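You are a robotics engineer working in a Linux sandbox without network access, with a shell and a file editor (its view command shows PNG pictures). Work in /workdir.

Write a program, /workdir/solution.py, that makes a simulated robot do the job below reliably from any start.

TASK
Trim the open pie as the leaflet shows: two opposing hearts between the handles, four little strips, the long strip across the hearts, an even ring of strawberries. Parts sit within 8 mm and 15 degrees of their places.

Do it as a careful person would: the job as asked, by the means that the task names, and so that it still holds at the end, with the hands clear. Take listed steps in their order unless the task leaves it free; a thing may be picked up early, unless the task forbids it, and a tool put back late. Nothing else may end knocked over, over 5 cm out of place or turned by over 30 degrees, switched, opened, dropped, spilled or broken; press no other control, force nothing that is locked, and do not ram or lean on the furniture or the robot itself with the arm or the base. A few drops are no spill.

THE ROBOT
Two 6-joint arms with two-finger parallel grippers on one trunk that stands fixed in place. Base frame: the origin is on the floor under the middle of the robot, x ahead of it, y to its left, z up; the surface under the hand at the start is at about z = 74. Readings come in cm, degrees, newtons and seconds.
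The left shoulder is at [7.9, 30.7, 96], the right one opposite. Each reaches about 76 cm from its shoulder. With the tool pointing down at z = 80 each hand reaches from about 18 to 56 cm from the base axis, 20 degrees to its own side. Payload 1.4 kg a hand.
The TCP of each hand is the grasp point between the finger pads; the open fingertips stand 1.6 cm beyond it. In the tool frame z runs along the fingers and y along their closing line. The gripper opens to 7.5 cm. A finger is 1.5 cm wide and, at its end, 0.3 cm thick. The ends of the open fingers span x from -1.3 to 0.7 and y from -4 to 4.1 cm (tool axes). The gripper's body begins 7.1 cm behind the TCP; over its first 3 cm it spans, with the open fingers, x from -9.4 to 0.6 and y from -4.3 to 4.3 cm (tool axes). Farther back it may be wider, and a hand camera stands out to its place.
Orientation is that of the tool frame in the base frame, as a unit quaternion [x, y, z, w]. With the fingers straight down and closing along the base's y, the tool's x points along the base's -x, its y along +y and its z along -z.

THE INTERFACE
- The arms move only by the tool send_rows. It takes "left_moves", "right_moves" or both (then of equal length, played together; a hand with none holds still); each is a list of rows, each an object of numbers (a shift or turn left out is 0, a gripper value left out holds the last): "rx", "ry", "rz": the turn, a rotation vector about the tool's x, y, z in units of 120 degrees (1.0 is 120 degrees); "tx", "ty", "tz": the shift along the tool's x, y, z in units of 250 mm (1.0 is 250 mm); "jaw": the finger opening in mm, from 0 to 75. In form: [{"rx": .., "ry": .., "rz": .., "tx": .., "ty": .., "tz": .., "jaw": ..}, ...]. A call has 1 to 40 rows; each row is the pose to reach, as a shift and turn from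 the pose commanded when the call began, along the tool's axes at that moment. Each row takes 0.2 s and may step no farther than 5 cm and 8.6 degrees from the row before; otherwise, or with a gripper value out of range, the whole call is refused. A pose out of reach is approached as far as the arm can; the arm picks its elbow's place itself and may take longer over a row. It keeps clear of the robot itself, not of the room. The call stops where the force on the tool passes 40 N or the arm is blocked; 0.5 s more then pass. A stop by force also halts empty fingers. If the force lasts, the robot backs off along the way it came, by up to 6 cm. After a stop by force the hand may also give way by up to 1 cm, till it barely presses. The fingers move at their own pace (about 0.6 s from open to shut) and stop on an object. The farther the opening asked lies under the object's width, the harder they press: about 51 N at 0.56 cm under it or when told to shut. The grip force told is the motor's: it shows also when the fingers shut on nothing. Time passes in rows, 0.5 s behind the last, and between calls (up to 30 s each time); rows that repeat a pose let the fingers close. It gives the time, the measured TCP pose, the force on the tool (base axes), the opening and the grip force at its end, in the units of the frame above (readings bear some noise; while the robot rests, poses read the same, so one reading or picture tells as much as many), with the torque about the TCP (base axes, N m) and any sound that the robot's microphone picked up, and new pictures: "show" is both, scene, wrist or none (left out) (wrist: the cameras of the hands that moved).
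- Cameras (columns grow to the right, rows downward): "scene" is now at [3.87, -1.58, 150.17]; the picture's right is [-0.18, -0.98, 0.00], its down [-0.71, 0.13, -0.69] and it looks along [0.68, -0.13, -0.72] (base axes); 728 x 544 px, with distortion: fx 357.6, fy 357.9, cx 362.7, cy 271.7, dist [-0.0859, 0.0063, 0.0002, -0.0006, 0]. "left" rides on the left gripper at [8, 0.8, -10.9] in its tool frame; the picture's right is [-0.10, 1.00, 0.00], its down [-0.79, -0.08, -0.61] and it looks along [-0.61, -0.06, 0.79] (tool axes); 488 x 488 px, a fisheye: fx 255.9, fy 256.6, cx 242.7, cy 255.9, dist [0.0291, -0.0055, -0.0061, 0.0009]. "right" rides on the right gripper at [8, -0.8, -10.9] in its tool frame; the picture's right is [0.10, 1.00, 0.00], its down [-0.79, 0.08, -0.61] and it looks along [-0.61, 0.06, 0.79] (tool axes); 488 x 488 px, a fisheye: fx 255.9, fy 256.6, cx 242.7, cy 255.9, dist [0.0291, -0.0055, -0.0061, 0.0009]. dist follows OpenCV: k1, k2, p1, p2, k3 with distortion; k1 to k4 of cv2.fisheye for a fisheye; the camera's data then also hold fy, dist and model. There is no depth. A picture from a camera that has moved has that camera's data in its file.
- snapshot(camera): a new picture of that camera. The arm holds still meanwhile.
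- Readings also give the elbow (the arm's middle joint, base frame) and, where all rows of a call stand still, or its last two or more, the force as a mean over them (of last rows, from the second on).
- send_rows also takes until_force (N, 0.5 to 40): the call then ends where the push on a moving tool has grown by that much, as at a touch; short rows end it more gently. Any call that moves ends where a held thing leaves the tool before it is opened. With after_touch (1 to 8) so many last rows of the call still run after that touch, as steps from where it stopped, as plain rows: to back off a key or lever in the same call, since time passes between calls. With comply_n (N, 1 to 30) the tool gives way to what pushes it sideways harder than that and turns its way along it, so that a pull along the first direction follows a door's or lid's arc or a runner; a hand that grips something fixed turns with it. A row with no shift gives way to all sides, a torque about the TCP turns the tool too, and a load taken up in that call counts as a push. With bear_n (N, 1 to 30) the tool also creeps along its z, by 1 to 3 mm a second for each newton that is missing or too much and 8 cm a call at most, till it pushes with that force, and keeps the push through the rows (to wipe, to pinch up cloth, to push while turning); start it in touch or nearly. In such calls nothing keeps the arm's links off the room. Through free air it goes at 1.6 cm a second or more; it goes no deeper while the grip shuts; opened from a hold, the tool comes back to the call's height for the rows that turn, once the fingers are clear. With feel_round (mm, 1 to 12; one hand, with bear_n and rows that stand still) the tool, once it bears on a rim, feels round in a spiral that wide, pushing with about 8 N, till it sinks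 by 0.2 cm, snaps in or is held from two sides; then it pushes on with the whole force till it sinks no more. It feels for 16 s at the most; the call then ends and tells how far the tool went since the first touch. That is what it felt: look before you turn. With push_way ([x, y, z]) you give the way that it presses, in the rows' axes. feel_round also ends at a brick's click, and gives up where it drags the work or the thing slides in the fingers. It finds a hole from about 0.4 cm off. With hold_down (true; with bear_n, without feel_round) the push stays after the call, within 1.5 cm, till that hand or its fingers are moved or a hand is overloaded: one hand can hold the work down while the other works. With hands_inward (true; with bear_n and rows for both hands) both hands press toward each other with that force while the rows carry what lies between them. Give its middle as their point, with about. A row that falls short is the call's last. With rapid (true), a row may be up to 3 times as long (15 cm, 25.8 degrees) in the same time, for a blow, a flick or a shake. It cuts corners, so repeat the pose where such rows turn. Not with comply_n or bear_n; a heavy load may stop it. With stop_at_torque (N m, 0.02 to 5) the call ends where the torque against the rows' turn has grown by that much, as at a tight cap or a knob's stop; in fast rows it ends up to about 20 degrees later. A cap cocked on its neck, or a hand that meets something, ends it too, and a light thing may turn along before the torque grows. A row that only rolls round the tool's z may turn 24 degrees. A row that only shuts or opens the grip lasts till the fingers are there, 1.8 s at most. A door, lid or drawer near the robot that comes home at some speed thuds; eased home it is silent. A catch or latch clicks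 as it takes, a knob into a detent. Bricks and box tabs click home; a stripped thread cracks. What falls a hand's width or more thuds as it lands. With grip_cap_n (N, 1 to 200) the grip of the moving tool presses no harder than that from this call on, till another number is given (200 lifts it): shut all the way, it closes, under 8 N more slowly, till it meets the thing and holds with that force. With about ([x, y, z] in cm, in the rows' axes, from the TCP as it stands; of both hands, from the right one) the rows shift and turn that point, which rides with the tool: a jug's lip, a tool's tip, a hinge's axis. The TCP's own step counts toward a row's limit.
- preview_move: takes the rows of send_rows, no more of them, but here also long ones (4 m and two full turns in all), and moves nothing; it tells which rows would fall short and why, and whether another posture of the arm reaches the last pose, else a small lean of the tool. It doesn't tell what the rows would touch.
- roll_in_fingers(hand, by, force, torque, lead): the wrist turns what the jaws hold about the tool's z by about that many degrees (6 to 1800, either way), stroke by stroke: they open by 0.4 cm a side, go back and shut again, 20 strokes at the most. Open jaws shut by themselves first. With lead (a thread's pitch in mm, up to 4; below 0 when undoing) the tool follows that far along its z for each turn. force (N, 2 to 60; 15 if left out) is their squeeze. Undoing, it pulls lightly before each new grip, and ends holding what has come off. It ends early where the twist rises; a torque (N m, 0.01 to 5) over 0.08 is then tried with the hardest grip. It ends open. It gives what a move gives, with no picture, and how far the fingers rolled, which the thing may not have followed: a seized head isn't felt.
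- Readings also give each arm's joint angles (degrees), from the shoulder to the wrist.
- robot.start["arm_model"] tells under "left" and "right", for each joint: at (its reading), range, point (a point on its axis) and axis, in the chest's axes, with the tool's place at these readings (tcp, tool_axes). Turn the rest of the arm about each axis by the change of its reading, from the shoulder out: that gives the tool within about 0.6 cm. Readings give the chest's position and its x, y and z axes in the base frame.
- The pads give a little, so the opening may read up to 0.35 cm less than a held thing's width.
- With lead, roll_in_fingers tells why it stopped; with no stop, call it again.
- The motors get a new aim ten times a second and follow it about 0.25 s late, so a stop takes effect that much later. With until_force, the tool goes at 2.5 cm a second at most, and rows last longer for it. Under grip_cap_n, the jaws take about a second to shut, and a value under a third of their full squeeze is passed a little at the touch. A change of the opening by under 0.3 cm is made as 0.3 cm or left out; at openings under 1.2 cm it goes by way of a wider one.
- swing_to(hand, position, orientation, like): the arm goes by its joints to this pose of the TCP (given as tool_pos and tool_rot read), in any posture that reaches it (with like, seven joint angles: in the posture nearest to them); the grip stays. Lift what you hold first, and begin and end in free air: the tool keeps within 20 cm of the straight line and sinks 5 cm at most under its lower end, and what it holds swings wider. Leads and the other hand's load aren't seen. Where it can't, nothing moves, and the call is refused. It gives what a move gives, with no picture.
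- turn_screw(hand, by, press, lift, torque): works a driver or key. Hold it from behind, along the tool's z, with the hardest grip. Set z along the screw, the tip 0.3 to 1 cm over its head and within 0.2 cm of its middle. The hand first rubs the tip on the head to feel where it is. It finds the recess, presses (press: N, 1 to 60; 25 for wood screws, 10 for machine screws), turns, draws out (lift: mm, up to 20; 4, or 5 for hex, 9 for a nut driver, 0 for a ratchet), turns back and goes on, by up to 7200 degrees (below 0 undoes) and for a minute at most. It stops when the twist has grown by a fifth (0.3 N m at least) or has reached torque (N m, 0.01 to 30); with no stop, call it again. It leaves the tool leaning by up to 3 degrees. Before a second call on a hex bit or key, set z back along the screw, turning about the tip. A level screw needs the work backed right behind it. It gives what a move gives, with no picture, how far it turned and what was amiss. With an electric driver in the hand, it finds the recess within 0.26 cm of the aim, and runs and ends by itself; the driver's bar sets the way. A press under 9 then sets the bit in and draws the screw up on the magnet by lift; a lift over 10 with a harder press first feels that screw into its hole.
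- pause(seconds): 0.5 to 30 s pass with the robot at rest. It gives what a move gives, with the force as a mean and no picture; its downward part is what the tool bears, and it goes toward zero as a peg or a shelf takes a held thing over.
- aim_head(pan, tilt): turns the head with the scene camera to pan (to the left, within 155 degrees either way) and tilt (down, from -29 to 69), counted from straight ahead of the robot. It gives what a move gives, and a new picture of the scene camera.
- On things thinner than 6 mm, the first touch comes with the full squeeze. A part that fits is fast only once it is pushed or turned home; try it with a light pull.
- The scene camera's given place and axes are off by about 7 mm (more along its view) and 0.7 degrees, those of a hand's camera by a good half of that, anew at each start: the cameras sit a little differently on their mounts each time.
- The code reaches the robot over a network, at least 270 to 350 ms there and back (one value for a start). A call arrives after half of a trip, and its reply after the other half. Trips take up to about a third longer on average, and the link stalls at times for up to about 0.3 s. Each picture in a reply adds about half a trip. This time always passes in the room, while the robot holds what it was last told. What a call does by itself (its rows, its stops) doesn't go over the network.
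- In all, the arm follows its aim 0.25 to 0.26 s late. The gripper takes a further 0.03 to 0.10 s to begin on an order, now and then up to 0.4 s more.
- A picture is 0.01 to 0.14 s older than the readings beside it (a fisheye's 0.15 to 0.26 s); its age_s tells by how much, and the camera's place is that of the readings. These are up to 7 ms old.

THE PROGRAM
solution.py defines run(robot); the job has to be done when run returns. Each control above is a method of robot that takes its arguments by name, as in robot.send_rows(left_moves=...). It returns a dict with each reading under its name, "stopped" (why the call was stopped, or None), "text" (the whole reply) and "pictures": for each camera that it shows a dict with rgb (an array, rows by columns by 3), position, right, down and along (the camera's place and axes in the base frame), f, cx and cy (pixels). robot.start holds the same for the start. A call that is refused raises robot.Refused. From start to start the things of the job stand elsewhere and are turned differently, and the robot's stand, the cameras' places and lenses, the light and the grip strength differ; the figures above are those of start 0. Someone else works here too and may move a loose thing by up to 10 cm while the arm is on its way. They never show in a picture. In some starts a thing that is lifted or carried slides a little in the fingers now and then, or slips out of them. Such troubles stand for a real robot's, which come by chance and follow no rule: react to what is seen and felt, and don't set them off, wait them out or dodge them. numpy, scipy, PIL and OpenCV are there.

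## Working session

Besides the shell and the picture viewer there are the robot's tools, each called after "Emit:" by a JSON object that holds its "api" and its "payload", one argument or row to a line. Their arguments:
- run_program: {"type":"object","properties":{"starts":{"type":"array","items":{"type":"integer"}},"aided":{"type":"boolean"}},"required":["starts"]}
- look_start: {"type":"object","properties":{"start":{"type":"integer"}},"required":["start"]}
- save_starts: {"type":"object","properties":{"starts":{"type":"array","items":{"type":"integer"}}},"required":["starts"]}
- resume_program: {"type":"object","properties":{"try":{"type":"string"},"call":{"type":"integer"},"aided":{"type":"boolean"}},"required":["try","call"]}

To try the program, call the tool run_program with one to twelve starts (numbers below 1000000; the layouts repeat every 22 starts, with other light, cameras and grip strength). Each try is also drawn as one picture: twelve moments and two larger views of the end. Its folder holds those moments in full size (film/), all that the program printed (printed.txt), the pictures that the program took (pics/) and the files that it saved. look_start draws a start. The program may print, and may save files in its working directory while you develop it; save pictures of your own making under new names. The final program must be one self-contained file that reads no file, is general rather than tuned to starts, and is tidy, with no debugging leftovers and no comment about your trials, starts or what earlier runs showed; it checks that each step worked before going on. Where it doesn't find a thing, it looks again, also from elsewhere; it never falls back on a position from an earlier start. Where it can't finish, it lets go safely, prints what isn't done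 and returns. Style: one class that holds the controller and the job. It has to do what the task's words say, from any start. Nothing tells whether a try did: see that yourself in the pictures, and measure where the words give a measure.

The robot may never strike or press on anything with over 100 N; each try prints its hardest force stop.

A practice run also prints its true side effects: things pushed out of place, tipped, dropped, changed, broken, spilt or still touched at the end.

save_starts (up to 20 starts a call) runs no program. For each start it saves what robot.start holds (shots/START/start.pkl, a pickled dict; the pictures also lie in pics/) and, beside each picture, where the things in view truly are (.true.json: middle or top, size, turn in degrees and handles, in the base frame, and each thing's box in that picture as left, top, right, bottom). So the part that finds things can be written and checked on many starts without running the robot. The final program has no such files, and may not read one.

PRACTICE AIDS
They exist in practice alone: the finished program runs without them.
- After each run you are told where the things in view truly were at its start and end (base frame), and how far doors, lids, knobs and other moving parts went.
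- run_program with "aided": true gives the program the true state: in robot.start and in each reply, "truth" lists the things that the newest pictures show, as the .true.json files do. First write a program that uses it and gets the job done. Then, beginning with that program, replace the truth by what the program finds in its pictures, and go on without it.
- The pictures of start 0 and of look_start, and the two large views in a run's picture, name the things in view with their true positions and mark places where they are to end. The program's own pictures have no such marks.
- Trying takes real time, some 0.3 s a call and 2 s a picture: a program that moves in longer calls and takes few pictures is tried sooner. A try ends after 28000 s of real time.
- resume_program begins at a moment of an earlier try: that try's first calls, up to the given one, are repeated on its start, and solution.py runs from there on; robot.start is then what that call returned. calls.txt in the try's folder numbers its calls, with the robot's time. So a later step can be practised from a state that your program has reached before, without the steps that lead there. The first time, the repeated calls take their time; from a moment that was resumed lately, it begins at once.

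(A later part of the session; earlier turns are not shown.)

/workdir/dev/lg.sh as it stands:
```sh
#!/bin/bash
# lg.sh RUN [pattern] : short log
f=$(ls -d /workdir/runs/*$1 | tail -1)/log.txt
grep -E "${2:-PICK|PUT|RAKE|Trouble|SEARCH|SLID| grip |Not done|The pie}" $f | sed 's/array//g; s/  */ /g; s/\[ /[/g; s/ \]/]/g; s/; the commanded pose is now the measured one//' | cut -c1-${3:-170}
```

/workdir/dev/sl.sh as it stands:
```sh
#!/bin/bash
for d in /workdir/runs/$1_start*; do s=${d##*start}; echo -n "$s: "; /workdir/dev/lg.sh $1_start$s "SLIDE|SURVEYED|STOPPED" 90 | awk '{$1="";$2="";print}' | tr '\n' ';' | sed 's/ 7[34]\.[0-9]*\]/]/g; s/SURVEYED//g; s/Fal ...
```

Emit:
{"api": "run_program", "payload": {
  "starts": [1,2,3,5,6,7,8,9,10,11,27,38],
  "aided": true
}}

```text
start 1: the program ran to its end; ended at 1251 s after 470 calls; force stops 0; side effects: none; picture: runs/041_start1/film.png
truly, at the start (base frame, cm): thick pastry heart middle [54.3, 27.8, 75.2], turned -75.0 degrees; thick pastry heart middle [55.4, 21.5, 75.2], turned -158.0 degrees; little pastry strip middle [45.0, 24.9, 75.2], turned -137.0 degrees; little pastry strip middle [47.2, 22.3, 75.2], turned 27.0 degrees; little pastry strip middle [49.1, 18.0, 75.2], turned 19.0 degrees; little pastry strip middle [49.8, 13.9, 75.2], turned -122.0 degrees; long pastry strip middle [56.3, 10.5, 75.2], turned 25.0 degrees; hulled strawberry middle [48.8, -30.0, 75.2], turned 46.0 degrees; hulled strawberry middle [68.8, -54.7, 75.7], turned 19.0 degrees; hulled strawberry middle [36.8, -33.7, 75.7], turned -103.0 degrees; hulled strawberry middle [73.7, -33.9, 75.7], turned -175.0 degrees; hulled strawberry middle [42.0, -33.0, 75.7], turned -153.0 degrees; hulled strawberry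 middle [37.5, -26.4, 75.7], turned -39.0 degrees; hulled strawberry middle [51.6, -44.1, 76.5], turned 76.0 degrees; hulled strawberry middle [38.9, -47.5, 75.7], turned 132.0 degrees; hulled strawberry middle [69.2, -35.5, 75.2], turned -89.0 degrees
truly, at the end (base frame, cm): thick pastry heart middle [59.9, -12.1, 78.7], turned -87.0 degrees; thick pastry heart middle [59.7, -18.2, 78.7], turned 90.0 degrees; little pastry strip middle [55.0, -12.6, 78.7], turned -118.0 degrees; little pastry strip middle [55.0, -18.0, 78.7], turned -60.0 degrees; little pastry strip middle [64.3, -17.7, 78.7], turned 62.0 degrees; little pastry strip middle [64.6, -12.5, 78.7], turned 120.0 degrees; long pastry strip middle [59.7, -15.1, 79.5], turned -89.0 degrees; hulled strawberry middle [51.3, -12.5, 80.0], turned -43.0 degrees; hulled strawberry middle [54.5, -7.9, 80.0], turned -10.0 degrees; hulled strawberry middle [65.3, -22.2, 80.0], turned -102.0 degrees; hulled strawberry middle [54.6, -22.3, 80.0], turned 125.0 degrees; hulled strawberry middle [59.9, -24.3, 80.0], turned 42.0 degrees; hulled strawberry middle [68.5, -17.8, 80.0], turned -69.0 degrees; hulled strawberry middle [65.0, -7.8, 80.0], turned -179.0 degrees; hulled strawberry middle [59.6, -6.1, 80.0], turned -122.0 degrees; hulled strawberry middle [51.1, -17.9, 80.0], turned 20.0 degrees
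Trouble: stopped in row 7 (right hand): the arm was blocked (hand on something outside); the commanded pose is
TRUE count 16
TRUE fit [ 42.92 -15.22] 90.1
TRUE max 0.42 cm 2 deg tilt 0 before pie [ 42.8  -15.52] home [ 60.76 -15.56  74.02]
The pie is trimmed.
TRUE count 16
TRUE fit [ 59.78 -15.13] 90.7
TRUE max 0.41 cm 2 deg tilt 0  pie [ 59.84 -15.56] home [ 60.76 -15.56  74.02]
real 1104 s, cpu 44 s

start 2: the program ran to its end; ended at 1119 s after 409 calls; force stops 0; side effects: none; picture: runs/041_start2/film.png
truly, at the start (base frame, cm): thick pastry heart middle [54.9, 43.0, 75.2], turned -112.0 degrees; thick pastry heart middle [51.2, 35.6, 75.2], turned -98.0 degrees; little pastry strip middle [46.0, 48.5, 75.2], turned -20.0 degrees; little pastry strip middle [44.7, 44.0, 75.2], turned -12.0 degrees; little pastry strip middle [43.4, 39.4, 75.2], turned -20.0 degrees; little pastry strip middle [42.0, 34.9, 75.2], turned -12.0 degrees; long pastry strip middle [44.1, 29.1, 75.2], turned -14.0 degrees; hulled strawberry middle [70.2, -23.6, 75.7], turned 51.0 degrees; hulled strawberry middle [58.3, -16.9, 76.5], turned -105.0 degrees; hulled strawberry middle [44.3, -8.1, 75.7], turned 87.0 degrees; hulled strawberry middle [39.7, -28.5, 75.7], turned 177.0 degrees; hulled strawberry middle [72.0, -18.4, 75.7], turned -178.0 degrees; hulled strawberry middle [57.5, -47.7, 75.7], turned 7.0 degrees; hulled strawberry middle [43.3, -38.9, 75.7], turned -131.0 degrees; hulled strawberry middle [33.4, -22.1, 75.7], turned 68.0 degrees; hulled strawberry middle [50.3, -17.1, 76.5], turned 162.0 degrees
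truly, at the end (base frame, cm): thick pastry heart middle [59.8, 2.2, 78.7], turned 88.0 degrees; thick pastry heart middle [60.0, 7.9, 78.7], turned -91.0 degrees; little pastry strip middle [55.0, 2.3, 78.7], turned -62.0 degrees; little pastry strip middle [55.1, 8.0, 78.7], turned -121.0 degrees; little pastry strip middle [64.7, 2.3, 78.7], turned -120.0 degrees; little pastry strip middle [64.7, 7.7, 78.7], turned -63.0 degrees; long pastry strip middle [60.0, 5.0, 79.5], turned -91.0 degrees; hulled strawberry middle [51.4, 7.8, 80.0], turned 49.0 degrees; hulled strawberry middle [60.1, 14.0, 80.0], turned -61.0 degrees; hulled strawberry middle [65.3, 12.3, 80.0], turned 40.0 degrees; hulled strawberry middle [65.1, -2.3, 80.0], turned 101.0 degrees; hulled strawberry middle [51.0, 2.3, 80.0], turned -179.0 degrees; hulled strawberry middle [54.5, -2.1, 80.0], turned 51.0 degrees; hulled strawberry middle [59.9, -3.8, 80.0], turned -57.0 degrees; hulled strawberry middle [68.5, 7.8, 80.0], turned 142.0 degrees; hulled strawberry middle [68.5, 2.2, 80.0], turned 160.0 degrees
TRUE count 16
TRUE fit [44.08  5.35] 89.3
TRUE max 0.30 cm 1 deg tilt 0 before pie [45.17  5.07] home [62.01  4.51 74.  ]
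The pie is trimmed.
TRUE count 16
TRUE fit [59.9   5.06] 89.3
TRUE max 0.32 cm 1 deg tilt 0  pie [61.15  4.65] home [62.01  4.51 74.  ]
real 974 s, cpu 37 s

start 3: the program ran to its end; ended at 1057 s after 386 calls; force stops 0; side effects: none; picture: runs/041_start3/film.png
truly, at the start (base frame, cm): thick pastry heart middle [57.8, 35.4, 75.2], turned -117.0 degrees; thick pastry heart middle [55.0, 27.5, 75.2], turned -101.0 degrees; little pastry strip middle [50.5, 40.6, 75.2], turned -23.0 degrees; little pastry strip middle [48.9, 36.2, 75.2], turned -15.0 degrees; little pastry strip middle [47.4, 31.7, 75.2], turned -23.0 degrees; little pastry strip middle [45.8, 27.3, 75.2], turned -15.0 degrees; long pastry strip middle [45.5, 20.7, 75.2], turned 133.0 degrees; hulled strawberry middle [52.1, -44.5, 76.5], turned -139.0 degrees; hulled strawberry middle [71.8, -39.6, 75.7], turned 129.0 degrees; hulled strawberry middle [64.5, -40.4, 76.5], turned -166.0 degrees; hulled strawberry middle [72.3, -29.7, 75.7], turned -141.0 degrees; hulled strawberry middle [28.1, -29.7, 75.7], turned -14.0 degrees; hulled strawberry middle [49.7, -51.3, 75.7], turned -38.0 degrees; hulled strawberry middle [38.8, -46.8, 75.7], turned -65.0 degrees; hulled strawberry middle [61.2, -33.6, 76.5], turned -80.0 degrees; hulled strawberry middle [35.5, -38.4, 75.7], turned -142.0 degrees
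truly, at the end (base frame, cm): thick pastry heart middle [59.9, -8.0, 78.7], turned 90.0 degrees; thick pastry heart middle [60.1, -2.3, 78.7], turned -89.0 degrees; little pastry strip middle [55.2, -7.8, 78.7], turned -61.0 degrees; little pastry strip middle [55.1, -2.4, 78.7], turned -119.0 degrees; little pastry strip middle [64.6, -7.8, 78.7], turned -120.0 degrees; little pastry strip middle [64.9, -2.5, 78.7], turned 118.0 degrees; long pastry strip middle [60.0, -5.0, 79.5], turned 90.0 degrees; hulled strawberry middle [68.7, -7.8, 80.0], turned -66.0 degrees; hulled strawberry middle [51.6, -7.8, 80.0], turned 171.0 degrees; hulled strawberry middle [54.8, 2.1, 80.0], turned 176.0 degrees; hulled strawberry middle [51.6, -2.3, 80.0], turned -157.0 degrees; hulled strawberry middle [60.0, -14.2, 80.0], turned -91.0 degrees; hulled strawberry middle [60.0, 3.9, 80.0], turned 50.0 degrees; hulled strawberry middle [65.4, 2.3, 80.0], turned -8.0 degrees; hulled strawberry middle [68.6, -2.3, 80.0], turned -52.0 degrees; hulled strawberry middle [65.3, -12.6, 80.0], turned 156.0 degrees
TRUE count 16
TRUE fit [44.48 -4.93] 89.5
TRUE max 0.33 cm 1 deg tilt 0 before pie [44.3  -5.66] home [60.83 -6.26 74.  ]
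The pie is trimmed.
TRUE count 16
TRUE fit [60.03 -5.11] 89.9
TRUE max 0.30 cm 1 deg tilt 0  pie [60.03 -6.29] home [60.83 -6.26 74.  ]
real 924 s, cpu 35 s

start 5: the program ran to its end; ended at 920 s after 341 calls; force stops 0; side effects: none; picture: runs/041_start5/film.png
truly, at the start (base frame, cm): thick pastry heart middle [48.6, 7.5, 75.2], turned 11.0 degrees; thick pastry heart middle [44.6, -1.0, 75.2], turned 46.0 degrees; little pastry strip middle [39.4, 11.7, 75.2], turned -13.0 degrees; little pastry strip middle [38.7, 7.1, 75.2], turned -5.0 degrees; little pastry strip middle [37.9, 2.4, 75.2], turned -13.0 degrees; little pastry strip middle [37.1, -2.2, 75.2], turned -5.0 degrees; long pastry strip middle [38.7, -9.4, 75.2], turned -13.0 degrees; hulled strawberry middle [55.0, -69.5, 76.5], turned -40.0 degrees; hulled strawberry middle [64.1, -60.5, 75.7], turned 109.0 degrees; hulled strawberry middle [26.5, -46.2, 75.7], turned -25.0 degrees; hulled strawberry middle [44.4, -78.7, 75.7], turned 143.0 degrees; hulled strawberry middle [64.6, -77.1, 75.7], turned -73.0 degrees; hulled strawberry middle [73.1, -50.6, 75.7], turned -103.0 degrees; hulled strawberry middle [24.8, -59.4, 75.7], turned 127.0 degrees; hulled strawberry middle [56.2, -60.9, 76.5], turned -114.0 degrees; hulled strawberry middle [37.7, -39.3, 75.7], turned 112.0 degrees
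truly, at the end (base frame, cm): thick pastry heart middle [55.9, -27.2, 78.7], turned -88.0 degrees; thick pastry heart middle [55.9, -32.8, 78.7], turned 90.0 degrees; little pastry strip middle [51.1, -27.3, 78.7], turned -119.0 degrees; little pastry strip middle [51.0, -32.8, 78.7], turned -61.0 degrees; little pastry strip middle [60.6, -27.2, 78.7], turned -61.0 degrees; little pastry strip middle [60.9, -32.8, 78.7], turned -119.0 degrees; long pastry strip middle [56.1, -30.2, 79.5], turned -90.0 degrees; hulled strawberry middle [50.7, -37.2, 80.0], turned 35.0 degrees; hulled strawberry middle [50.6, -22.9, 80.0], turned 108.0 degrees; hulled strawberry middle [55.9, -39.0, 80.0], turned -100.0 degrees; hulled strawberry middle [56.1, -20.9, 80.0], turned 129.0 degrees; hulled strawberry middle [47.1, -32.8, 80.0], turned -17.0 degrees; hulled strawberry middle [47.1, -27.2, 80.0], turned -120.0 degrees; hulled strawberry middle [61.3, -22.8, 80.0], turned -128.0 degrees; hulled strawberry middle [64.4, -27.2, 80.0], turned -82.0 degrees; hulled strawberry middle [61.0, -37.3, 80.0], turned 70.0 degrees
Trouble: a heart is not where it was
Trouble: a little strip slipped out of the fingers
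Trouble: a berry did not come nearer
TRUE count 16
TRUE fit [ 55.89 -30.02] 90.1
TRUE max 0.27 cm 2 deg tilt 0 before pie [ 55.93 -28.95] home None
The pie is trimmed.
TRUE count 16
TRUE fit [ 55.89 -30.02] 90.1
TRUE max 0.27 cm 2 deg tilt 0  pie [ 55.93 -28.95] home None
real 857 s, cpu 33 s

start 6: the program ran to its end; ended at 1644 s after 588 calls; force stops 0; side effects: none; picture: runs/041_start6/film.png
truly, at the start (base frame, cm): thick pastry heart middle [57.4, 37.6, 75.2], turned -157.0 degrees; thick pastry heart middle [58.3, 28.4, 75.2], turned -87.0 degrees; little pastry strip middle [50.6, 39.9, 75.2], turned -9.0 degrees; little pastry strip middle [50.2, 35.2, 75.2], turned -1.0 degrees; little pastry strip middle [48.2, 32.1, 75.2], turned 0.0 degrees; little pastry strip middle [49.4, 25.9, 75.2], turned -1.0 degrees; long pastry strip middle [52.6, 20.6, 75.2], turned -3.0 degrees; hulled strawberry middle [53.9, -52.8, 75.7], turned 118.0 degrees; hulled strawberry middle [30.2, -37.5, 75.7], turned 61.0 degrees; hulled strawberry middle [32.5, -18.3, 75.7], turned -9.0 degrees; hulled strawberry middle [52.4, -42.4, 76.5], turned 147.0 degrees; hulled strawberry middle [76.8, -32.5, 75.7], turned -138.0 degrees; hulled strawberry middle [77.5, -26.8, 75.7], turned -138.0 degrees; hulled strawberry middle [65.1, -27.6, 76.5], turned -54.0 degrees; hulled strawberry middle [39.9, -19.5, 75.7], turned -160.0 degrees; hulled strawberry middle [71.1, -36.5, 75.7], turned 151.0 degrees
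truly, at the end (base frame, cm): thick pastry heart middle [60.7, -8.5, 78.7], turned 93.0 degrees; thick pastry heart middle [60.4, -2.4, 78.7], turned -87.0 degrees; little pastry strip middle [55.5, -3.0, 78.7], turned -116.0 degrees; little pastry strip middle [55.7, -8.8, 78.7], turned 122.0 degrees; little pastry strip middle [65.1, -2.6, 78.7], turned -58.0 degrees; little pastry strip middle [65.4, -8.0, 78.7], turned 64.0 degrees; long pastry strip middle [60.6, -5.7, 79.5], turned -87.0 degrees; hulled strawberry middle [60.1, 3.3, 80.0], turned -90.0 degrees; hulled strawberry middle [65.7, -12.5, 80.0], turned 19.0 degrees; hulled strawberry middle [55.7, -12.8, 80.0], turned 174.0 degrees; hulled strawberry middle [68.9, -2.4, 80.0], turned -120.0 degrees; hulled strawberry middle [51.6, -8.6, 80.0], turned -163.0 degrees; hulled strawberry middle [51.8, -3.4, 80.0], turned -151.0 degrees; hulled strawberry middle [65.4, 1.6, 80.0], turned -48.0 degrees; hulled strawberry middle [69.3, -7.8, 80.0], turned 174.0 degrees; hulled strawberry middle [54.9, 1.4, 80.0], turned 123.0 degrees
TRUE count 16
TRUE fit [43.11 -5.71] 92.1
TRUE max 0.61 cm 1 deg tilt 0 before pie [44.09 -6.14] home [61.99 -5.49 74.02]
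TRUE count 16
TRUE fit [42.62 -6.27] 92.4
TRUE max 0.42 cm 1 deg tilt 0 before pie [43.27 -6.61] home [61.99 -5.49 74.02]
Not done: berry
TRUE count 16
TRUE fit [60.45 -5.57] 92.6
TRUE max 0.44 cm 0 deg tilt 0  pie [61.2  -5.98] home [61.99 -5.49 74.02]
real 1444 s, cpu 48 s

start 7: the program ran to its end; ended at 1127 s after 406 calls; force stops 0; side effects: none; picture: runs/041_start7/film.png
truly, at the start (base frame, cm): thick pastry heart middle [57.1, 29.7, 75.2], turned -47.0 degrees; thick pastry heart middle [54.3, 22.6, 75.2], turned -88.0 degrees; little pastry strip middle [46.9, 34.4, 75.2], turned -10.0 degrees; little pastry strip middle [46.4, 29.7, 75.2], turned -2.0 degrees; little pastry strip middle [44.6, 25.4, 75.2], turned 141.0 degrees; little pastry strip middle [45.3, 20.4, 75.2], turned -2.0 degrees; long pastry strip middle [48.4, 15.0, 75.2], turned -4.0 degrees; hulled strawberry middle [67.3, -51.7, 75.7], turned 14.0 degrees; hulled strawberry middle [77.7, -37.9, 75.7], turned -135.0 degrees; hulled strawberry middle [32.0, -52.6, 75.7], turned 6.0 degrees; hulled strawberry middle [74.4, -29.2, 75.7], turned 15.0 degrees; hulled strawberry middle [41.2, -51.6, 75.7], turned -8.0 degrees; hulled strawberry middle [57.6, -61.3, 75.7], turned -56.0 degrees; hulled strawberry middle [58.5, -30.0, 76.5], turned 92.0 degrees; hulled strawberry middle [49.4, -49.9, 76.5], turned 47.0 degrees; hulled strawberry middle [54.1, -35.7, 76.5], turned -156.0 degrees
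truly, at the end (base frame, cm): thick pastry heart middle [59.6, -12.9, 78.7], turned 92.0 degrees; thick pastry heart middle [59.4, -7.2, 78.7], turned -88.0 degrees; little pastry strip middle [54.6, -7.5, 78.7], turned -116.0 degrees; little pastry strip middle [54.8, -13.0, 78.7], turned -58.0 degrees; little pastry strip middle [64.5, -12.7, 78.7], turned 63.0 degrees; little pastry strip middle [64.2, -7.0, 78.7], turned -58.0 degrees; long pastry strip middle [59.5, -10.1, 79.5], turned -87.0 degrees; hulled strawberry middle [53.7, -3.0, 80.0], turned -15.0 degrees; hulled strawberry middle [50.7, -7.7, 80.0], turned -145.0 degrees; hulled strawberry middle [59.1, -1.0, 80.0], turned 158.0 degrees; hulled strawberry middle [51.0, -13.2, 80.0], turned 2.0 degrees; hulled strawberry middle [65.1, -17.1, 80.0], turned -37.0 degrees; hulled strawberry middle [54.5, -17.5, 80.0], turned 6.0 degrees; hulled strawberry middle [59.9, -19.0, 80.0], turned 153.0 degrees; hulled strawberry middle [64.6, -2.4, 80.0], turned 168.0 degrees; hulled strawberry middle [68.4, -12.4, 80.0], turned -169.0 degrees
TRUE count 16
TRUE fit [ 42.56 -10.44] 92.3
TRUE max 0.29 cm 0 deg tilt 0 before pie [ 44.22 -10.27] home [ 62.57 -10.12  74.03]
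The pie is trimmed.
TRUE count 16
TRUE fit [ 59.5  -10.03] 92.5
TRUE max 0.23 cm 1 deg tilt 0  pie [ 61.32 -10.01] home [ 62.57 -10.12  74.03]
real 998 s, cpu 34 s

start 8: the program ran to its end; ended at 762 s after 291 calls; force stops 0; side effects: none; picture: runs/041_start8/film.png
truly, at the start (base frame, cm): thick pastry heart middle [43.6, 2.8, 75.2], turned -124.0 degrees; thick pastry heart middle [39.9, -4.7, 75.2], turned -108.0 degrees; little pastry strip middle [37.6, 9.9, 75.2], turned -103.0 degrees; little pastry strip middle [34.8, 4.6, 75.2], turned -22.0 degrees; little pastry strip middle [32.8, 0.4, 75.2], turned -30.0 degrees; little pastry strip middle [30.7, -3.8, 75.2], turned -22.0 degrees; long pastry strip middle [31.8, -9.9, 75.2], turned -24.0 degrees; hulled strawberry middle [34.7, -44.8, 75.7], turned 77.0 degrees; hulled strawberry middle [33.6, -80.8, 75.7], turned 85.0 degrees; hulled strawberry middle [55.4, -54.4, 76.5], turned -61.0 degrees; hulled strawberry middle [26.7, -59.6, 75.7], turned -106.0 degrees; hulled strawberry middle [28.2, -34.6, 75.7], turned 51.0 degrees; hulled strawberry middle [61.2, -58.8, 75.7], turned 133.0 degrees; hulled strawberry middle [53.6, -74.5, 76.5], turned -28.0 degrees; hulled strawberry middle [28.8, -66.3, 75.7], turned 119.0 degrees; hulled strawberry middle [39.2, -57.8, 76.5], turned -96.0 degrees
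truly, at the end (base frame, cm): thick pastry heart middle [50.9, -37.8, 78.7], turned 90.0 degrees; thick pastry heart middle [51.1, -32.2, 78.7], turned -90.0 degrees; little pastry strip middle [46.1, -37.8, 78.7], turned -59.0 degrees; little pastry strip middle [46.2, -32.4, 78.7], turned -119.0 degrees; little pastry strip middle [55.8, -37.8, 78.7], turned -118.0 degrees; little pastry strip middle [55.8, -32.3, 78.7], turned -61.0 degrees; long pastry strip middle [51.0, -35.0, 79.5], turned -90.0 degrees; hulled strawberry middle [59.6, -32.3, 80.0], turned 137.0 degrees; hulled strawberry middle [45.6, -27.7, 80.0], turned 114.0 degrees; hulled strawberry middle [59.4, -37.7, 80.0], turned 12.0 degrees; hulled strawberry middle [56.2, -42.3, 80.0], turned -165.0 degrees; hulled strawberry middle [50.9, -25.8, 80.0], turned -159.0 degrees; hulled strawberry middle [45.8, -42.3, 80.0], turned 177.0 degrees; hulled strawberry middle [42.5, -37.8, 80.0], turned 45.0 degrees; hulled strawberry middle [51.0, -44.0, 80.0], turned 74.0 degrees; hulled strawberry middle [56.2, -27.5, 80.0], turned 39.0 degrees
TRUE count 16
TRUE fit [ 50.97 -35.  ] 90.3
TRUE max 0.20 cm 2 deg tilt 0 before pie [ 51.05 -34.98] home None
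The pie is trimmed.
TRUE count 16
TRUE fit [ 50.97 -35.  ] 90.3
TRUE max 0.20 cm 2 deg tilt 0  pie [ 51.05 -34.98] home None
real 732 s, cpu 30 s

start 9: the program ran to its end; ended at 1610 s after 592 calls; force stops 0; side effects: none; picture: runs/041_start9/film.png
truly, at the start (base frame, cm): thick pastry heart middle [62.0, 24.7, 75.2], turned -44.0 degrees; thick pastry heart middle [60.8, 15.6, 75.2], turned -79.0 degrees; little pastry strip middle [51.5, 25.9, 75.2], turned -1.0 degrees; little pastry strip middle [51.8, 21.3, 75.2], turned 7.0 degrees; little pastry strip middle [52.1, 16.6, 75.2], turned -1.0 degrees; little pastry strip middle [52.4, 11.9, 75.2], turned 7.0 degrees; long pastry strip middle [56.3, 7.1, 75.2], turned 5.0 degrees; hulled strawberry middle [51.6, -46.4, 76.5], turned -52.0 degrees; hulled strawberry middle [40.9, -40.5, 75.7], turned -170.0 degrees; hulled strawberry middle [38.1, -20.7, 75.7], turned 27.0 degrees; hulled strawberry middle [71.2, -55.3, 75.7], turned 48.0 degrees; hulled strawberry middle [79.3, -40.0, 75.7], turned -17.0 degrees; hulled strawberry middle [40.9, -29.6, 75.7], turned -18.0 degrees; hulled strawberry middle [61.3, -56.4, 76.5], turned -58.0 degrees; hulled strawberry middle [37.6, -58.4, 75.7], turned -76.0 degrees; hulled strawberry middle [43.5, -51.6, 75.2], turned -84.0 degrees
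truly, at the end (base frame, cm): thick pastry heart middle [59.9, -18.3, 78.7], turned 92.0 degrees; thick pastry heart middle [59.9, -12.8, 78.7], turned -86.0 degrees; little pastry strip middle [55.2, -18.5, 78.7], turned -59.0 degrees; little pastry strip middle [55.0, -13.0, 78.7], turned 63.0 degrees; little pastry strip middle [64.6, -18.0, 78.7], turned 63.0 degrees; little pastry strip middle [64.5, -12.8, 78.7], turned -59.0 degrees; long pastry strip middle [59.8, -15.5, 79.5], turned -88.0 degrees; hulled strawberry middle [59.6, -6.7, 80.0], turned -7.0 degrees; hulled strawberry middle [64.9, -8.2, 80.0], turned -85.0 degrees; hulled strawberry middle [68.5, -17.9, 80.0], turned 13.0 degrees; hulled strawberry middle [51.4, -12.6, 80.0], turned 34.0 degrees; hulled strawberry middle [51.2, -18.8, 80.0], turned 29.0 degrees; hulled strawberry middle [68.4, -12.5, 80.0], turned 0.0 degrees; hulled strawberry middle [54.3, -8.4, 80.0], turned -58.0 degrees; hulled strawberry middle [65.4, -22.5, 80.0], turned -105.0 degrees; hulled strawberry middle [55.0, -22.8, 80.0], turned 153.0 degrees
TRUE count 16
TRUE fit [ 42.48 -15.22] 89.9
TRUE max 0.40 cm 3 deg tilt 0 before pie [ 42.84 -14.58] home [ 61.28 -14.69  74.01]
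TRUE count 16
TRUE fit [ 42.45 -15.81] 91.7
TRUE max 0.43 cm 2 deg tilt 0 before pie [ 42.44 -15.07] home [ 61.28 -14.69  74.01]
The pie is trimmed.
TRUE count 16
TRUE fit [ 59.87 -15.52] 91.9
TRUE max 0.46 cm 2 deg tilt 0  pie [ 60.03 -14.97] home [ 61.28 -14.69  74.01]
real 1453 s, cpu 49 s

start 10: the program ran to its end; ended at 1931 s after 720 calls; force stops 0; side effects: none; picture: runs/041_start10/film.png
truly, at the start (base frame, cm): thick pastry heart middle [55.4, 30.2, 75.2], turned -78.0 degrees; thick pastry heart middle [58.4, 22.4, 75.2], turned -62.0 degrees; little pastry strip middle [44.6, 30.6, 75.2], turned -54.0 degrees; little pastry strip middle [46.2, 25.2, 75.2], turned -75.0 degrees; little pastry strip middle [49.7, 20.8, 75.2], turned 16.0 degrees; little pastry strip middle [51.4, 16.3, 75.2], turned 24.0 degrees; long pastry strip middle [56.5, 12.9, 75.2], turned 22.0 degrees; hulled strawberry middle [75.5, -51.5, 75.7], turned 89.0 degrees; hulled strawberry middle [59.7, -60.2, 75.7], turned -48.0 degrees; hulled strawberry middle [78.3, -35.3, 75.7], turned 171.0 degrees; hulled strawberry middle [44.2, -39.7, 75.7], turned 23.0 degrees; hulled strawberry middle [43.9, -47.0, 75.7], turned 147.0 degrees; hulled strawberry middle [49.8, -6.4, 75.7], turned 87.0 degrees; hulled strawberry middle [65.5, -32.2, 76.5], turned 72.0 degrees; hulled strawberry middle [39.3, -21.3, 75.7], turned 168.0 degrees; hulled strawberry middle [46.7, -14.3, 75.7], turned 18.0 degrees
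truly, at the end (base frame, cm): thick pastry heart middle [64.7, -13.6, 78.7], turned 85.0 degrees; thick pastry heart middle [65.2, -7.8, 78.7], turned -92.0 degrees; little pastry strip middle [60.1, -13.0, 78.7], turned -66.0 degrees; little pastry strip middle [60.2, -7.4, 78.7], turned 56.0 degrees; little pastry strip middle [69.5, -13.8, 78.7], turned 57.0 degrees; little pastry strip middle [69.8, -8.4, 78.7], turned -66.0 degrees; long pastry strip middle [65.0, -10.7, 79.5], turned -94.0 degrees; hulled strawberry middle [56.1, -12.7, 80.0], turned 131.0 degrees; hulled strawberry middle [60.5, -3.0, 80.0], turned -21.0 degrees; hulled strawberry middle [56.6, -7.0, 80.0], turned 137.0 degrees; hulled strawberry middle [73.7, -8.8, 80.0], turned 76.0 degrees; hulled strawberry middle [65.5, -1.8, 80.0], turned -70.0 degrees; hulled strawberry middle [69.8, -18.2, 80.0], turned -127.0 degrees; hulled strawberry middle [64.0, -19.5, 80.0], turned 140.0 degrees; hulled strawberry middle [73.3, -14.1, 80.0], turned 102.0 degrees; hulled strawberry middle [70.8, -4.1, 80.0], turned 87.0 degrees
Trouble: stopped in row 8 (left hand): the arm was blocked (hand on something outside); the commanded pose is 
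Trouble: a berry slipped out of the fingers
TRUE count 16
TRUE fit [44.36 -9.94] 88.8
TRUE max 0.33 cm 3 deg tilt 0 before pie [ 44.63 -10.46] home [ 66.25 -10.99  74.01]
TRUE count 16
TRUE fit [44.27 -8.69] 83.8
TRUE max 0.46 cm 4 deg tilt 0 before pie [44.21 -9.26] home [ 66.25 -10.99  74.01]
The pie is trimmed.
TRUE count 16
TRUE fit [ 64.93 -10.66] 84.2
TRUE max 0.42 cm 4 deg tilt 0  pie [ 65.08 -11.65] home [ 66.25 -10.99  74.01]
real 1746 s, cpu 59 s

start 11: the program ran to its end; ended at 1271 s after 470 calls; force stops 0; side effects: none; picture: runs/041_start11/film.png
truly, at the start (base frame, cm): thick pastry heart middle [54.9, 36.0, 75.2], turned -93.0 degrees; thick pastry heart middle [55.7, 27.7, 75.2], turned -77.0 degrees; little pastry strip middle [46.1, 37.7, 75.2], turned 1.0 degrees; little pastry strip middle [46.5, 33.1, 75.2], turned 9.0 degrees; little pastry strip middle [46.9, 28.4, 75.2], turned 1.0 degrees; little pastry strip middle [47.3, 23.7, 75.2], turned 9.0 degrees; long pastry strip middle [51.4, 19.0, 75.2], turned 7.0 degrees; hulled strawberry middle [39.1, -42.9, 75.7], turned -18.0 degrees; hulled strawberry middle [77.0, -25.7, 75.7], turned -34.0 degrees; hulled strawberry middle [54.9, -35.2, 76.5], turned 167.0 degrees; hulled strawberry middle [69.7, -52.0, 75.2], turned 163.0 degrees; hulled strawberry middle [66.8, -32.5, 76.5], turned 36.0 degrees; hulled strawberry middle [55.5, -25.5, 76.5], turned -131.0 degrees; hulled strawberry middle [47.0, -40.6, 75.7], turned 65.0 degrees; hulled strawberry middle [78.6, -32.0, 75.7], turned 24.0 degrees; hulled strawberry middle [59.1, -53.1, 75.7], turned 180.0 degrees
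truly, at the end (base frame, cm): thick pastry heart middle [64.7, -7.9, 78.7], turned 90.0 degrees; thick pastry heart middle [64.9, -2.1, 78.7], turned -90.0 degrees; little pastry strip middle [59.8, -7.8, 78.7], turned 119.0 degrees; little pastry strip middle [59.8, -2.4, 78.7], turned 61.0 degrees; little pastry strip middle [69.5, -7.8, 78.7], turned -119.0 degrees; little pastry strip middle [69.6, -2.3, 78.7], turned -61.0 degrees; long pastry strip middle [64.7, -5.1, 79.5], turned -90.0 degrees; hulled strawberry middle [64.9, 4.0, 80.0], turned 12.0 degrees; hulled strawberry middle [56.2, -2.4, 80.0], turned -18.0 degrees; hulled strawberry middle [73.2, -7.9, 80.0], turned -149.0 degrees; hulled strawberry middle [56.3, -8.0, 80.0], turned 31.0 degrees; hulled strawberry middle [59.4, 2.1, 80.0], turned 6.0 degrees; hulled strawberry middle [73.3, -2.4, 80.0], turned -116.0 degrees; hulled strawberry middle [69.9, 2.2, 80.0], turned 79.0 degrees; hulled strawberry middle [59.6, -12.4, 80.0], turned 70.0 degrees; hulled strawberry middle [64.6, -14.2, 80.0], turned -106.0 degrees
TRUE count 16
TRUE fit [46.07 -5.06] 90.6
TRUE max 0.27 cm 1 deg tilt 0 before pie [46.19 -4.29] home [66.09 -4.39 74.01]
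The pie is trimmed.
TRUE count 16
TRUE fit [64.73 -5.1 ] 90.5
TRUE max 0.26 cm 0 deg tilt 0  pie [65.03 -4.39] home [66.09 -4.39 74.01]
real 1134 s, cpu 44 s

start 27: the program ran to its end; ended at 1038 s after 391 calls; force stops 0; side effects: none; picture: runs/041_start27/film.png
truly, at the start (base frame, cm): thick pastry heart middle [48.6, 7.5, 75.2], turned 11.0 degrees; thick pastry heart middle [44.6, -1.0, 75.2], turned 46.0 degrees; little pastry strip middle [39.4, 11.7, 75.2], turned -13.0 degrees; little pastry strip middle [38.7, 7.1, 75.2], turned -5.0 degrees; little pastry strip middle [37.9, 2.4, 75.2], turned -13.0 degrees; little pastry strip middle [37.1, -2.2, 75.2], turned -5.0 degrees; long pastry strip middle [38.7, -9.4, 75.2], turned -13.0 degrees; hulled strawberry middle [55.0, -69.5, 76.5], turned -40.0 degrees; hulled strawberry middle [64.1, -60.5, 75.7], turned 109.0 degrees; hulled strawberry middle [26.5, -46.2, 75.7], turned -25.0 degrees; hulled strawberry middle [44.4, -78.7, 75.7], turned 143.0 degrees; hulled strawberry middle [64.6, -77.1, 75.7], turned -73.0 degrees; hulled strawberry middle [73.1, -50.6, 75.7], turned -103.0 degrees; hulled strawberry middle [24.8, -59.4, 75.7], turned 127.0 degrees; hulled strawberry middle [56.2, -60.9, 76.5], turned -114.0 degrees; hulled strawberry middle [37.7, -39.3, 75.7], turned 112.0 degrees
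truly, at the end (base frame, cm): thick pastry heart middle [55.9, -33.0, 78.7], turned 91.0 degrees; thick pastry heart middle [56.0, -27.2, 78.7], turned -90.0 degrees; little pastry strip middle [51.0, -32.8, 78.7], turned -61.0 degrees; little pastry strip middle [51.0, -27.2, 78.7], turned -119.0 degrees; little pastry strip middle [60.6, -32.7, 78.7], turned -119.0 degrees; little pastry strip middle [60.5, -27.6, 78.7], turned -61.0 degrees; long pastry strip middle [55.9, -29.9, 79.5], turned -90.0 degrees; hulled strawberry middle [50.7, -22.7, 80.0], turned -40.0 degrees; hulled strawberry middle [50.6, -37.6, 80.0], turned 168.0 degrees; hulled strawberry middle [55.8, -21.0, 80.0], turned 126.0 degrees; hulled strawberry middle [56.1, -39.0, 80.0], turned -85.0 degrees; hulled strawberry middle [47.4, -27.2, 80.0], turned -31.0 degrees; hulled strawberry middle [47.5, -33.0, 80.0], turned 180.0 degrees; hulled strawberry middle [61.1, -37.2, 80.0], turned -126.0 degrees; hulled strawberry middle [64.0, -32.9, 80.0], turned -68.0 degrees; hulled strawberry middle [64.5, -27.2, 80.0], turned -157.0 degrees
Trouble: a heart is not where it was
Trouble: a heart is not where it was
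Trouble: a berry did not come nearer
Trouble: a berry is not where it was
TRUE count 16
TRUE fit [ 55.87 -30.06] 90.3
TRUE max 0.45 cm 1 deg tilt 0 before pie [ 56.22 -30.03] home None
The pie is trimmed.
TRUE count 16
TRUE fit [ 55.87 -30.06] 90.3
TRUE max 0.45 cm 1 deg tilt 0  pie [ 56.22 -30.03] home None
real 933 s, cpu 39 s

start 38: the program ran to its end; ended at 1921 s after 720 calls; force stops 0; side effects: none; picture: runs/041_start38/film.png
truly, at the start (base frame, cm): thick pastry heart middle [50.8, 25.1, 75.2], turned -91.0 degrees; thick pastry heart middle [53.0, 14.7, 75.2], turned -17.0 degrees; little pastry strip middle [42.0, 26.5, 75.2], turned 3.0 degrees; little pastry strip middle [42.5, 21.8, 75.2], turned 11.0 degrees; little pastry strip middle [43.1, 17.1, 75.2], turned 3.0 degrees; little pastry strip middle [43.7, 12.5, 75.2], turned 11.0 degrees; long pastry strip middle [47.9, 8.0, 75.2], turned 9.0 degrees; hulled strawberry middle [74.7, -52.1, 75.2], turned 109.0 degrees; hulled strawberry middle [75.4, -44.2, 75.2], turned 135.0 degrees; hulled strawberry middle [35.3, -27.3, 75.7], turned 89.0 degrees; hulled strawberry middle [65.6, -49.9, 76.5], turned 128.0 degrees; hulled strawberry middle [51.0, -52.9, 75.9], turned -112.0 degrees; hulled strawberry middle [71.8, -33.0, 75.2], turned 169.0 degrees; hulled strawberry middle [35.7, -53.6, 75.7], turned -28.0 degrees; hulled strawberry middle [69.4, -57.3, 76.5], turned -18.0 degrees; hulled strawberry middle [62.5, -44.0, 76.5], turned -104.0 degrees
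truly, at the end (base frame, cm): thick pastry heart middle [60.3, -18.0, 78.7], turned 90.0 degrees; thick pastry heart middle [60.3, -12.4, 78.7], turned -89.0 degrees; little pastry strip middle [55.5, -12.6, 78.7], turned 61.0 degrees; little pastry strip middle [55.3, -17.9, 78.7], turned -61.0 degrees; little pastry strip middle [64.9, -12.6, 78.7], turned -62.0 degrees; little pastry strip middle [65.0, -18.0, 78.7], turned -119.0 degrees; long pastry strip middle [60.2, -15.3, 79.5], turned 90.0 degrees; hulled strawberry middle [51.5, -18.0, 80.0], turned 180.0 degrees; hulled strawberry middle [51.5, -12.3, 80.0], turned -136.0 degrees; hulled strawberry middle [68.8, -12.4, 80.0], turned 119.0 degrees; hulled strawberry middle [60.2, -6.3, 80.0], turned -158.0 degrees; hulled strawberry middle [65.4, -8.1, 80.0], turned 50.0 degrees; hulled strawberry middle [55.1, -7.7, 80.0], turned -151.0 degrees; hulled strawberry middle [65.5, -22.4, 80.0], turned -73.0 degrees; hulled strawberry middle [54.5, -22.2, 80.0], turned 3.0 degrees; hulled strawberry middle [60.2, -24.0, 80.0], turned -29.0 degrees
Trouble: the hand fell short of its aim
Trouble: a berry is not where it was
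TRUE count 16
TRUE fit [ 42.25 -15.08] 90.9
TRUE max 0.28 cm 1 deg tilt 0 before pie [ 42.95 -15.  ] home [ 61.6  -15.24  74.01]
TRUE count 16
TRUE fit [ 42.35 -14.81] 89.8
TRUE max 0.43 cm 1 deg tilt 0 before pie [ 42.68 -14.78] home [ 61.6  -15.24  74.01]
The pie is trimmed.
TRUE count 16
TRUE fit [ 60.17 -15.19] 89.7
TRUE max 0.42 cm 1 deg tilt 0  pie [ 60.65 -15.2 ] home [ 61.6  -15.24  74.01]
real 1770 s, cpu 78 s
```

```bash
cd /workdir && dev/sl.sh 041 | cut -c1-330; for s in 6 9 10 38; do echo "== $s"; awk '/MOVE PIE way_home/{f=1} f' runs/041_start$s/log.txt | grep -E "MOVE|PICK|PUT|SEARCH|Trouble|look.* [-+](berry|heart|l)" | sed 's/array//g; s/  */ /g; s/\[ /[/g; s/ \]/]/g; s/cam \[[^]]*\]//' | cut -c1-150 | head -24; done
```

```text
1:  [60.7 -15.5] 89.5 ; >-19.0 [55.3 -15.4] 87.6 ; >-14.0 [48.3 -15.4] 89.1 ; >-7.0 STOP [42.7 -15.5] 90.0 ; >16.9 [59.7 -15.5] 90.3 ;

10:  [66.3 -10.9] 88.7 ; >-25.0 STOP [61.1 -11.] 87.5 ; >-20.0 [53.1 -10.6] 87.0 ; >-12.0 [44.6 -10.5] 88.2 ; >20.6 [65.2 -11.1] 88.2 ; >-24.0 [62.6 -11.0] 85.9 ; >-21.0 [55.4 -10.4] 82.9 ; >-14.0 [44.2 -9.1] 83.3 ; >21.0 [65. -11.6] 83.9 ;

11:  [66.1 -4.4] 90.0 ; >-22.0 [62.2 -4.5] 89.8 ; >-18.0 [54.0 -4.4] 89.0 ; >-9.0 [46.1 -4.3] 89.8 ; >18.8 [64.9 -4.4] 89.9 ;

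2:  [62. 4.5] 89.4 ; >-18.0 [55.4 4.6] 89.3 ; >-11.0 [48.8 4.8] 88.9 ; >-5.0 [45.0 5.0] 88.7 ; >15.8 [61.1 4.6] 88.6 ;

27:  [56.0 -30.2] 89.9 ;

3:  [60.8 -6.2] 88.4 ; >-18.0 [52.0 -5.9] 87.6 ; >-9.0 [44.2 -5.7] 88.0 ; >15.5 [59.9 -6.3] 88.2 ;

38:  [61.6 -15.2] 89.5 ; >-20.0 [54.1 -15.2] 89.0 ; >-13.0 [42.8 -15.0] 90.4 ; >17.6 [60.6 -14.8] 90.0 ; [60.5 -14.8] 89.9 ; [60.5 -14.8] 89.9 ; [60.5 -14.8] 90.1 ; >-19.0 [50.2 -14.8] 89.2 ; >-9.0 [42.5 -14.8] 89.2 ; >17.9 [60.5 -15.1] 89.1 ;

5:  [55.7 -28.9] 90.1 ;

6:  [62.0 -5.4] 90.1 ; >-19.0 [57.3 -5.6] 89.8 ; >-14.0 [47.2 -5.8] 91.4 ; >-4.0 [44.0 -6.1] 91.7 ; >16.9 [60.9 -5.7] 92.1 ; >-18.0 [47.3 -6.3] 91.9 ; >-5.0 [43.1 -6.6] 92.4 ; >17.7 [61.1 -5.9] 92.3 ;

7:  [62.5 -10.1] 89.6 ; >-21.0 [55.6 -10.1] 88.8 ; >-14.0 [44.1 -10.3] 91.0 ; >17.3 [61.2 -10.0] 91.8 ;

8:  [50.9 -34.9] 89.4 ;

9:  [61.3 -14.7] 89.4 ; >-20.0 [57.0 -14.7] 88.6 ; >-16.0 [46.8 -14.6] 89.0 ; >-5.0 [42.7 -14.6] 89.5 ; >17.4 [60.3 -14.8] 89.9 ; >-19.0 [49.4 -14.9] 89.2 ; >-8.0 [42.4 -15.0] 90.7 ; >17.8 [59.9 -14.9] 91.1 ;

== 6
408 1115.7 MOVE PIE way_home
439 1203.9 MOVED PIE [60.95 -5.7 74.] home [61.99 -5.49 74.02]
442 1218.0 MOVE PIE way_to_work
479 1326.7 look left slide 0.2s  seen 5 pie -berry14
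504 1391.2 look scene 0.7s  seen 13 pie +pie -berry13
504 1391.2 SEARCH berry13 berry14
506 1400.6 look right 0.1s  seen 14 pie +berry13 +berry14
510 1417.7 MOVED PIE [43.21 -6.64 74.] home [61.99 -5.49 74.02]
510 1417.7 PICK berry8 right cost 2.1 at [49.41 -13.52 79.92] to [48.79 -13.71 80.] tilt 14/14 slant -0.01 w 2.78 jaw 3.5 q [22. 47. 65. 57. 5. 14.]
525 1459.0 PUT berry8 seen [48.71 -13.83 80.] yaw 17 off [-0.08 -0.12 0.] miss 13 0.19 0 true [47.8, -13.2, 80.0] yaw 19.0 tilt 0
525 1459.0 PICK berry11 left cost 1.7 at [35.77 -10.14 79.9] to [34.81 -9.76 80.] tilt 18/18 slant 0.01 w 2.78 jaw 3.5 q [-51. 50. 59. 57. 5. 3.]
541 1502.6 PUT berry11 seen [34.6 -9.47 79.97] yaw -58 off [-0.21 0.28 -0.03] miss 10 0.36 0 true [33.8, -9.3, 80.0] yaw -163.0 tilt 0
546 1524.3 MOVE PIE way_home
580 1619.0 MOVED PIE [61.12 -5.96 74.] home [61.99 -5.49 74.02]
== 9
441 1188.1 MOVE PIE way_home
474 1279.2 MOVED PIE [60.33 -14.81 74.] home [61.28 -14.69 74.01]
477 1292.5 MOVE PIE way_to_work
537 1458.2 MOVED PIE [42.42 -15.02 74.] home [61.28 -14.69 74.01]
537 1458.2 PICK berry7 right cost 1.7 at [33.36 -12.02 79.95] to [33.83 -12.34 80.] tilt 10/10 slant 0.00 w 2.78 jaw 3.5 q [33. 21. 106. 41. -4. -12.]
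551 1491.5 PUT berry7 seen [34.11 -12.23 80.] yaw 46 off [0.28 0.11 0.] miss 9 0.29 0 true [34.0, -12.9, 80.0] yaw 33.0 tilt 0
553 1500.0 MOVE PIE way_home
584 1587.1 MOVED PIE [59.98 -14.97 74.] home [61.28 -14.69 74.01]
== 10
489 1292.2 MOVE PIE way_home
523 1386.4 MOVED PIE [65.25 -11.16 74.] home [66.25 -10.99 74.01]
526 1400.2 MOVE PIE way_to_work
617 1653.5 MOVED PIE [44.25 -9.17 74.] home [66.25 -10.99 74.01]
617 1653.5 PICK little_strip2 right cost 1.6 at [40.53 -6.14 78.7] to [38. -30. 74.4] tilt 6/6 slant -0.01 w 3.60 jaw 4.3 q [29. 49. 63. 71. -3. 64.]
637 1697.5 PUT little_strip2 seen [38.08 -30.11 74.4] yaw -105 off [0.08 -0.11 0.] true [38.3, -29.6, 74.4] yaw -103.0 tilt 0
637 1697.5 PICK berry15 right cost 3.0 at [43.92 -18.21 80.06] to [45. -37. 75.7] tilt 27/26 slant -0.00 w 2.79 jaw 3.5 q [14. 30. 96. 39. -21. -54.]
644 1715.2 look right pick 0.2s  seen 9 pie -berry14 held False [0. 0. 0. 0. 0. 0.]
649 1729.3 PUT berry15 seen [45.12 -36.87 75.7] yaw -15 off [0.12 0.13 0.] true [45.5, -36.3, 75.7] yaw 42.0 tilt 0
649 1729.3 SEARCH berry14
650 1733.3 look right 0.1s  seen 15 pie +berry14
650 1733.3 PICK little_strip2 right cost 4.3 at [38.09 -30.07 74.42] to [39.69 -5.96 78.8] tilt 6/12 slant -0.00 w 1.40 jaw 2.1 q [-3. 29. 109. 42. 8.
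666 1775.5 PUT little_strip2 seen [39.71 -5.76 78.68] yaw 53 off [0.02 0.19 -0.12] miss 5 0.18 1 true [39.5, -5.4, 78.7] yaw 55.0 tilt 0
666 1775.5 PICK berry15 right cost 2.9 at [45.1 -36.82 75.68] to [43.18 -18.18 80.] tilt 10/10 slant 0.00 w 2.79 jaw 3.5 q [-9. 43. 84. 43. 3. 6.]
678 1806.1 PUT berry15 seen [43.28 -18.26 80.] yaw 83 off [0.11 -0.08 0.] miss 12 0.12 0 true [43.3, -17.6, 80.0] yaw 140.0 tilt 0
680 1815.6 MOVE PIE way_home
712 1906.7 MOVED PIE [65. -11.67 74.] home [66.25 -10.99 74.01]
== 38
551 1438.0 MOVE PIE way_home
579 1519.6 MOVED PIE [60.6 -14.87 74.] home [61.6 -15.24 74.01]
582 1533.0 look right 0.5s  seen 16 pie -berry12
582 1533.0 MOVE PIE way_to_work
582 1533.0 SEARCH berry12
589 1556.9 look right 0.4s  seen 14 pie +berry12
652 1733.7 MOVED PIE [42.57 -14.82 74.] home [61.6 -15.24 74.01]
652 1733.7 PICK berry12 right cost 8.1 at [37.61 -21.98 79.43] lying to [31. 1.5 75.21] tilt 22/22 slant 0.00 w 2.79 jaw 3.5 q [10. 14. 117. 31. -16. 
654 1745.2 look right pick 0.2s  seen 9 pie -berry14
660 1756.2 look right pick 0.1s  seen 10 pie +berry14 held False [0. 0. 0. 0. 0. 0.]
666 1771.4 PUT berry12 seen [31.08 1.6 75.7] yaw 0 off [0.08 0.1 0.49] true [30.5, 1.5, 75.7] yaw 79.0 tilt 0
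666 1771.4 PICK berry12 right cost 2.7 at [31.08 1.6 75.7] to [37.25 -21.94 80.] tilt 2/2 slant -0.00 w 2.78 jaw 3.5 q [54. 47. 73. 56. -0. -3.]
674 1788.6 look right pick 0.1s  seen 6 pie -berry13 held True [-0.07 0. -0.09 -0.33 0.67 -0.01]
675 1793.6 look right put 0.1s  seen 14 pie +berry13 held True [-0.15 0.02 0.15 -1.24 -6.46 0.19]
679 1802.6 PUT berry12 seen [36.97 -21.85 79.98] yaw -17 off [-0.28 0.09 -0.02] miss 11 0.28 0 true [36.7, -21.8, 80.0] yaw 3.0 tilt 0
681 1809.9 MOVE PIE way_home
712 1897.7 MOVED PIE [60.57 -15.17 74.] home [61.6 -15.24 74.01]
```

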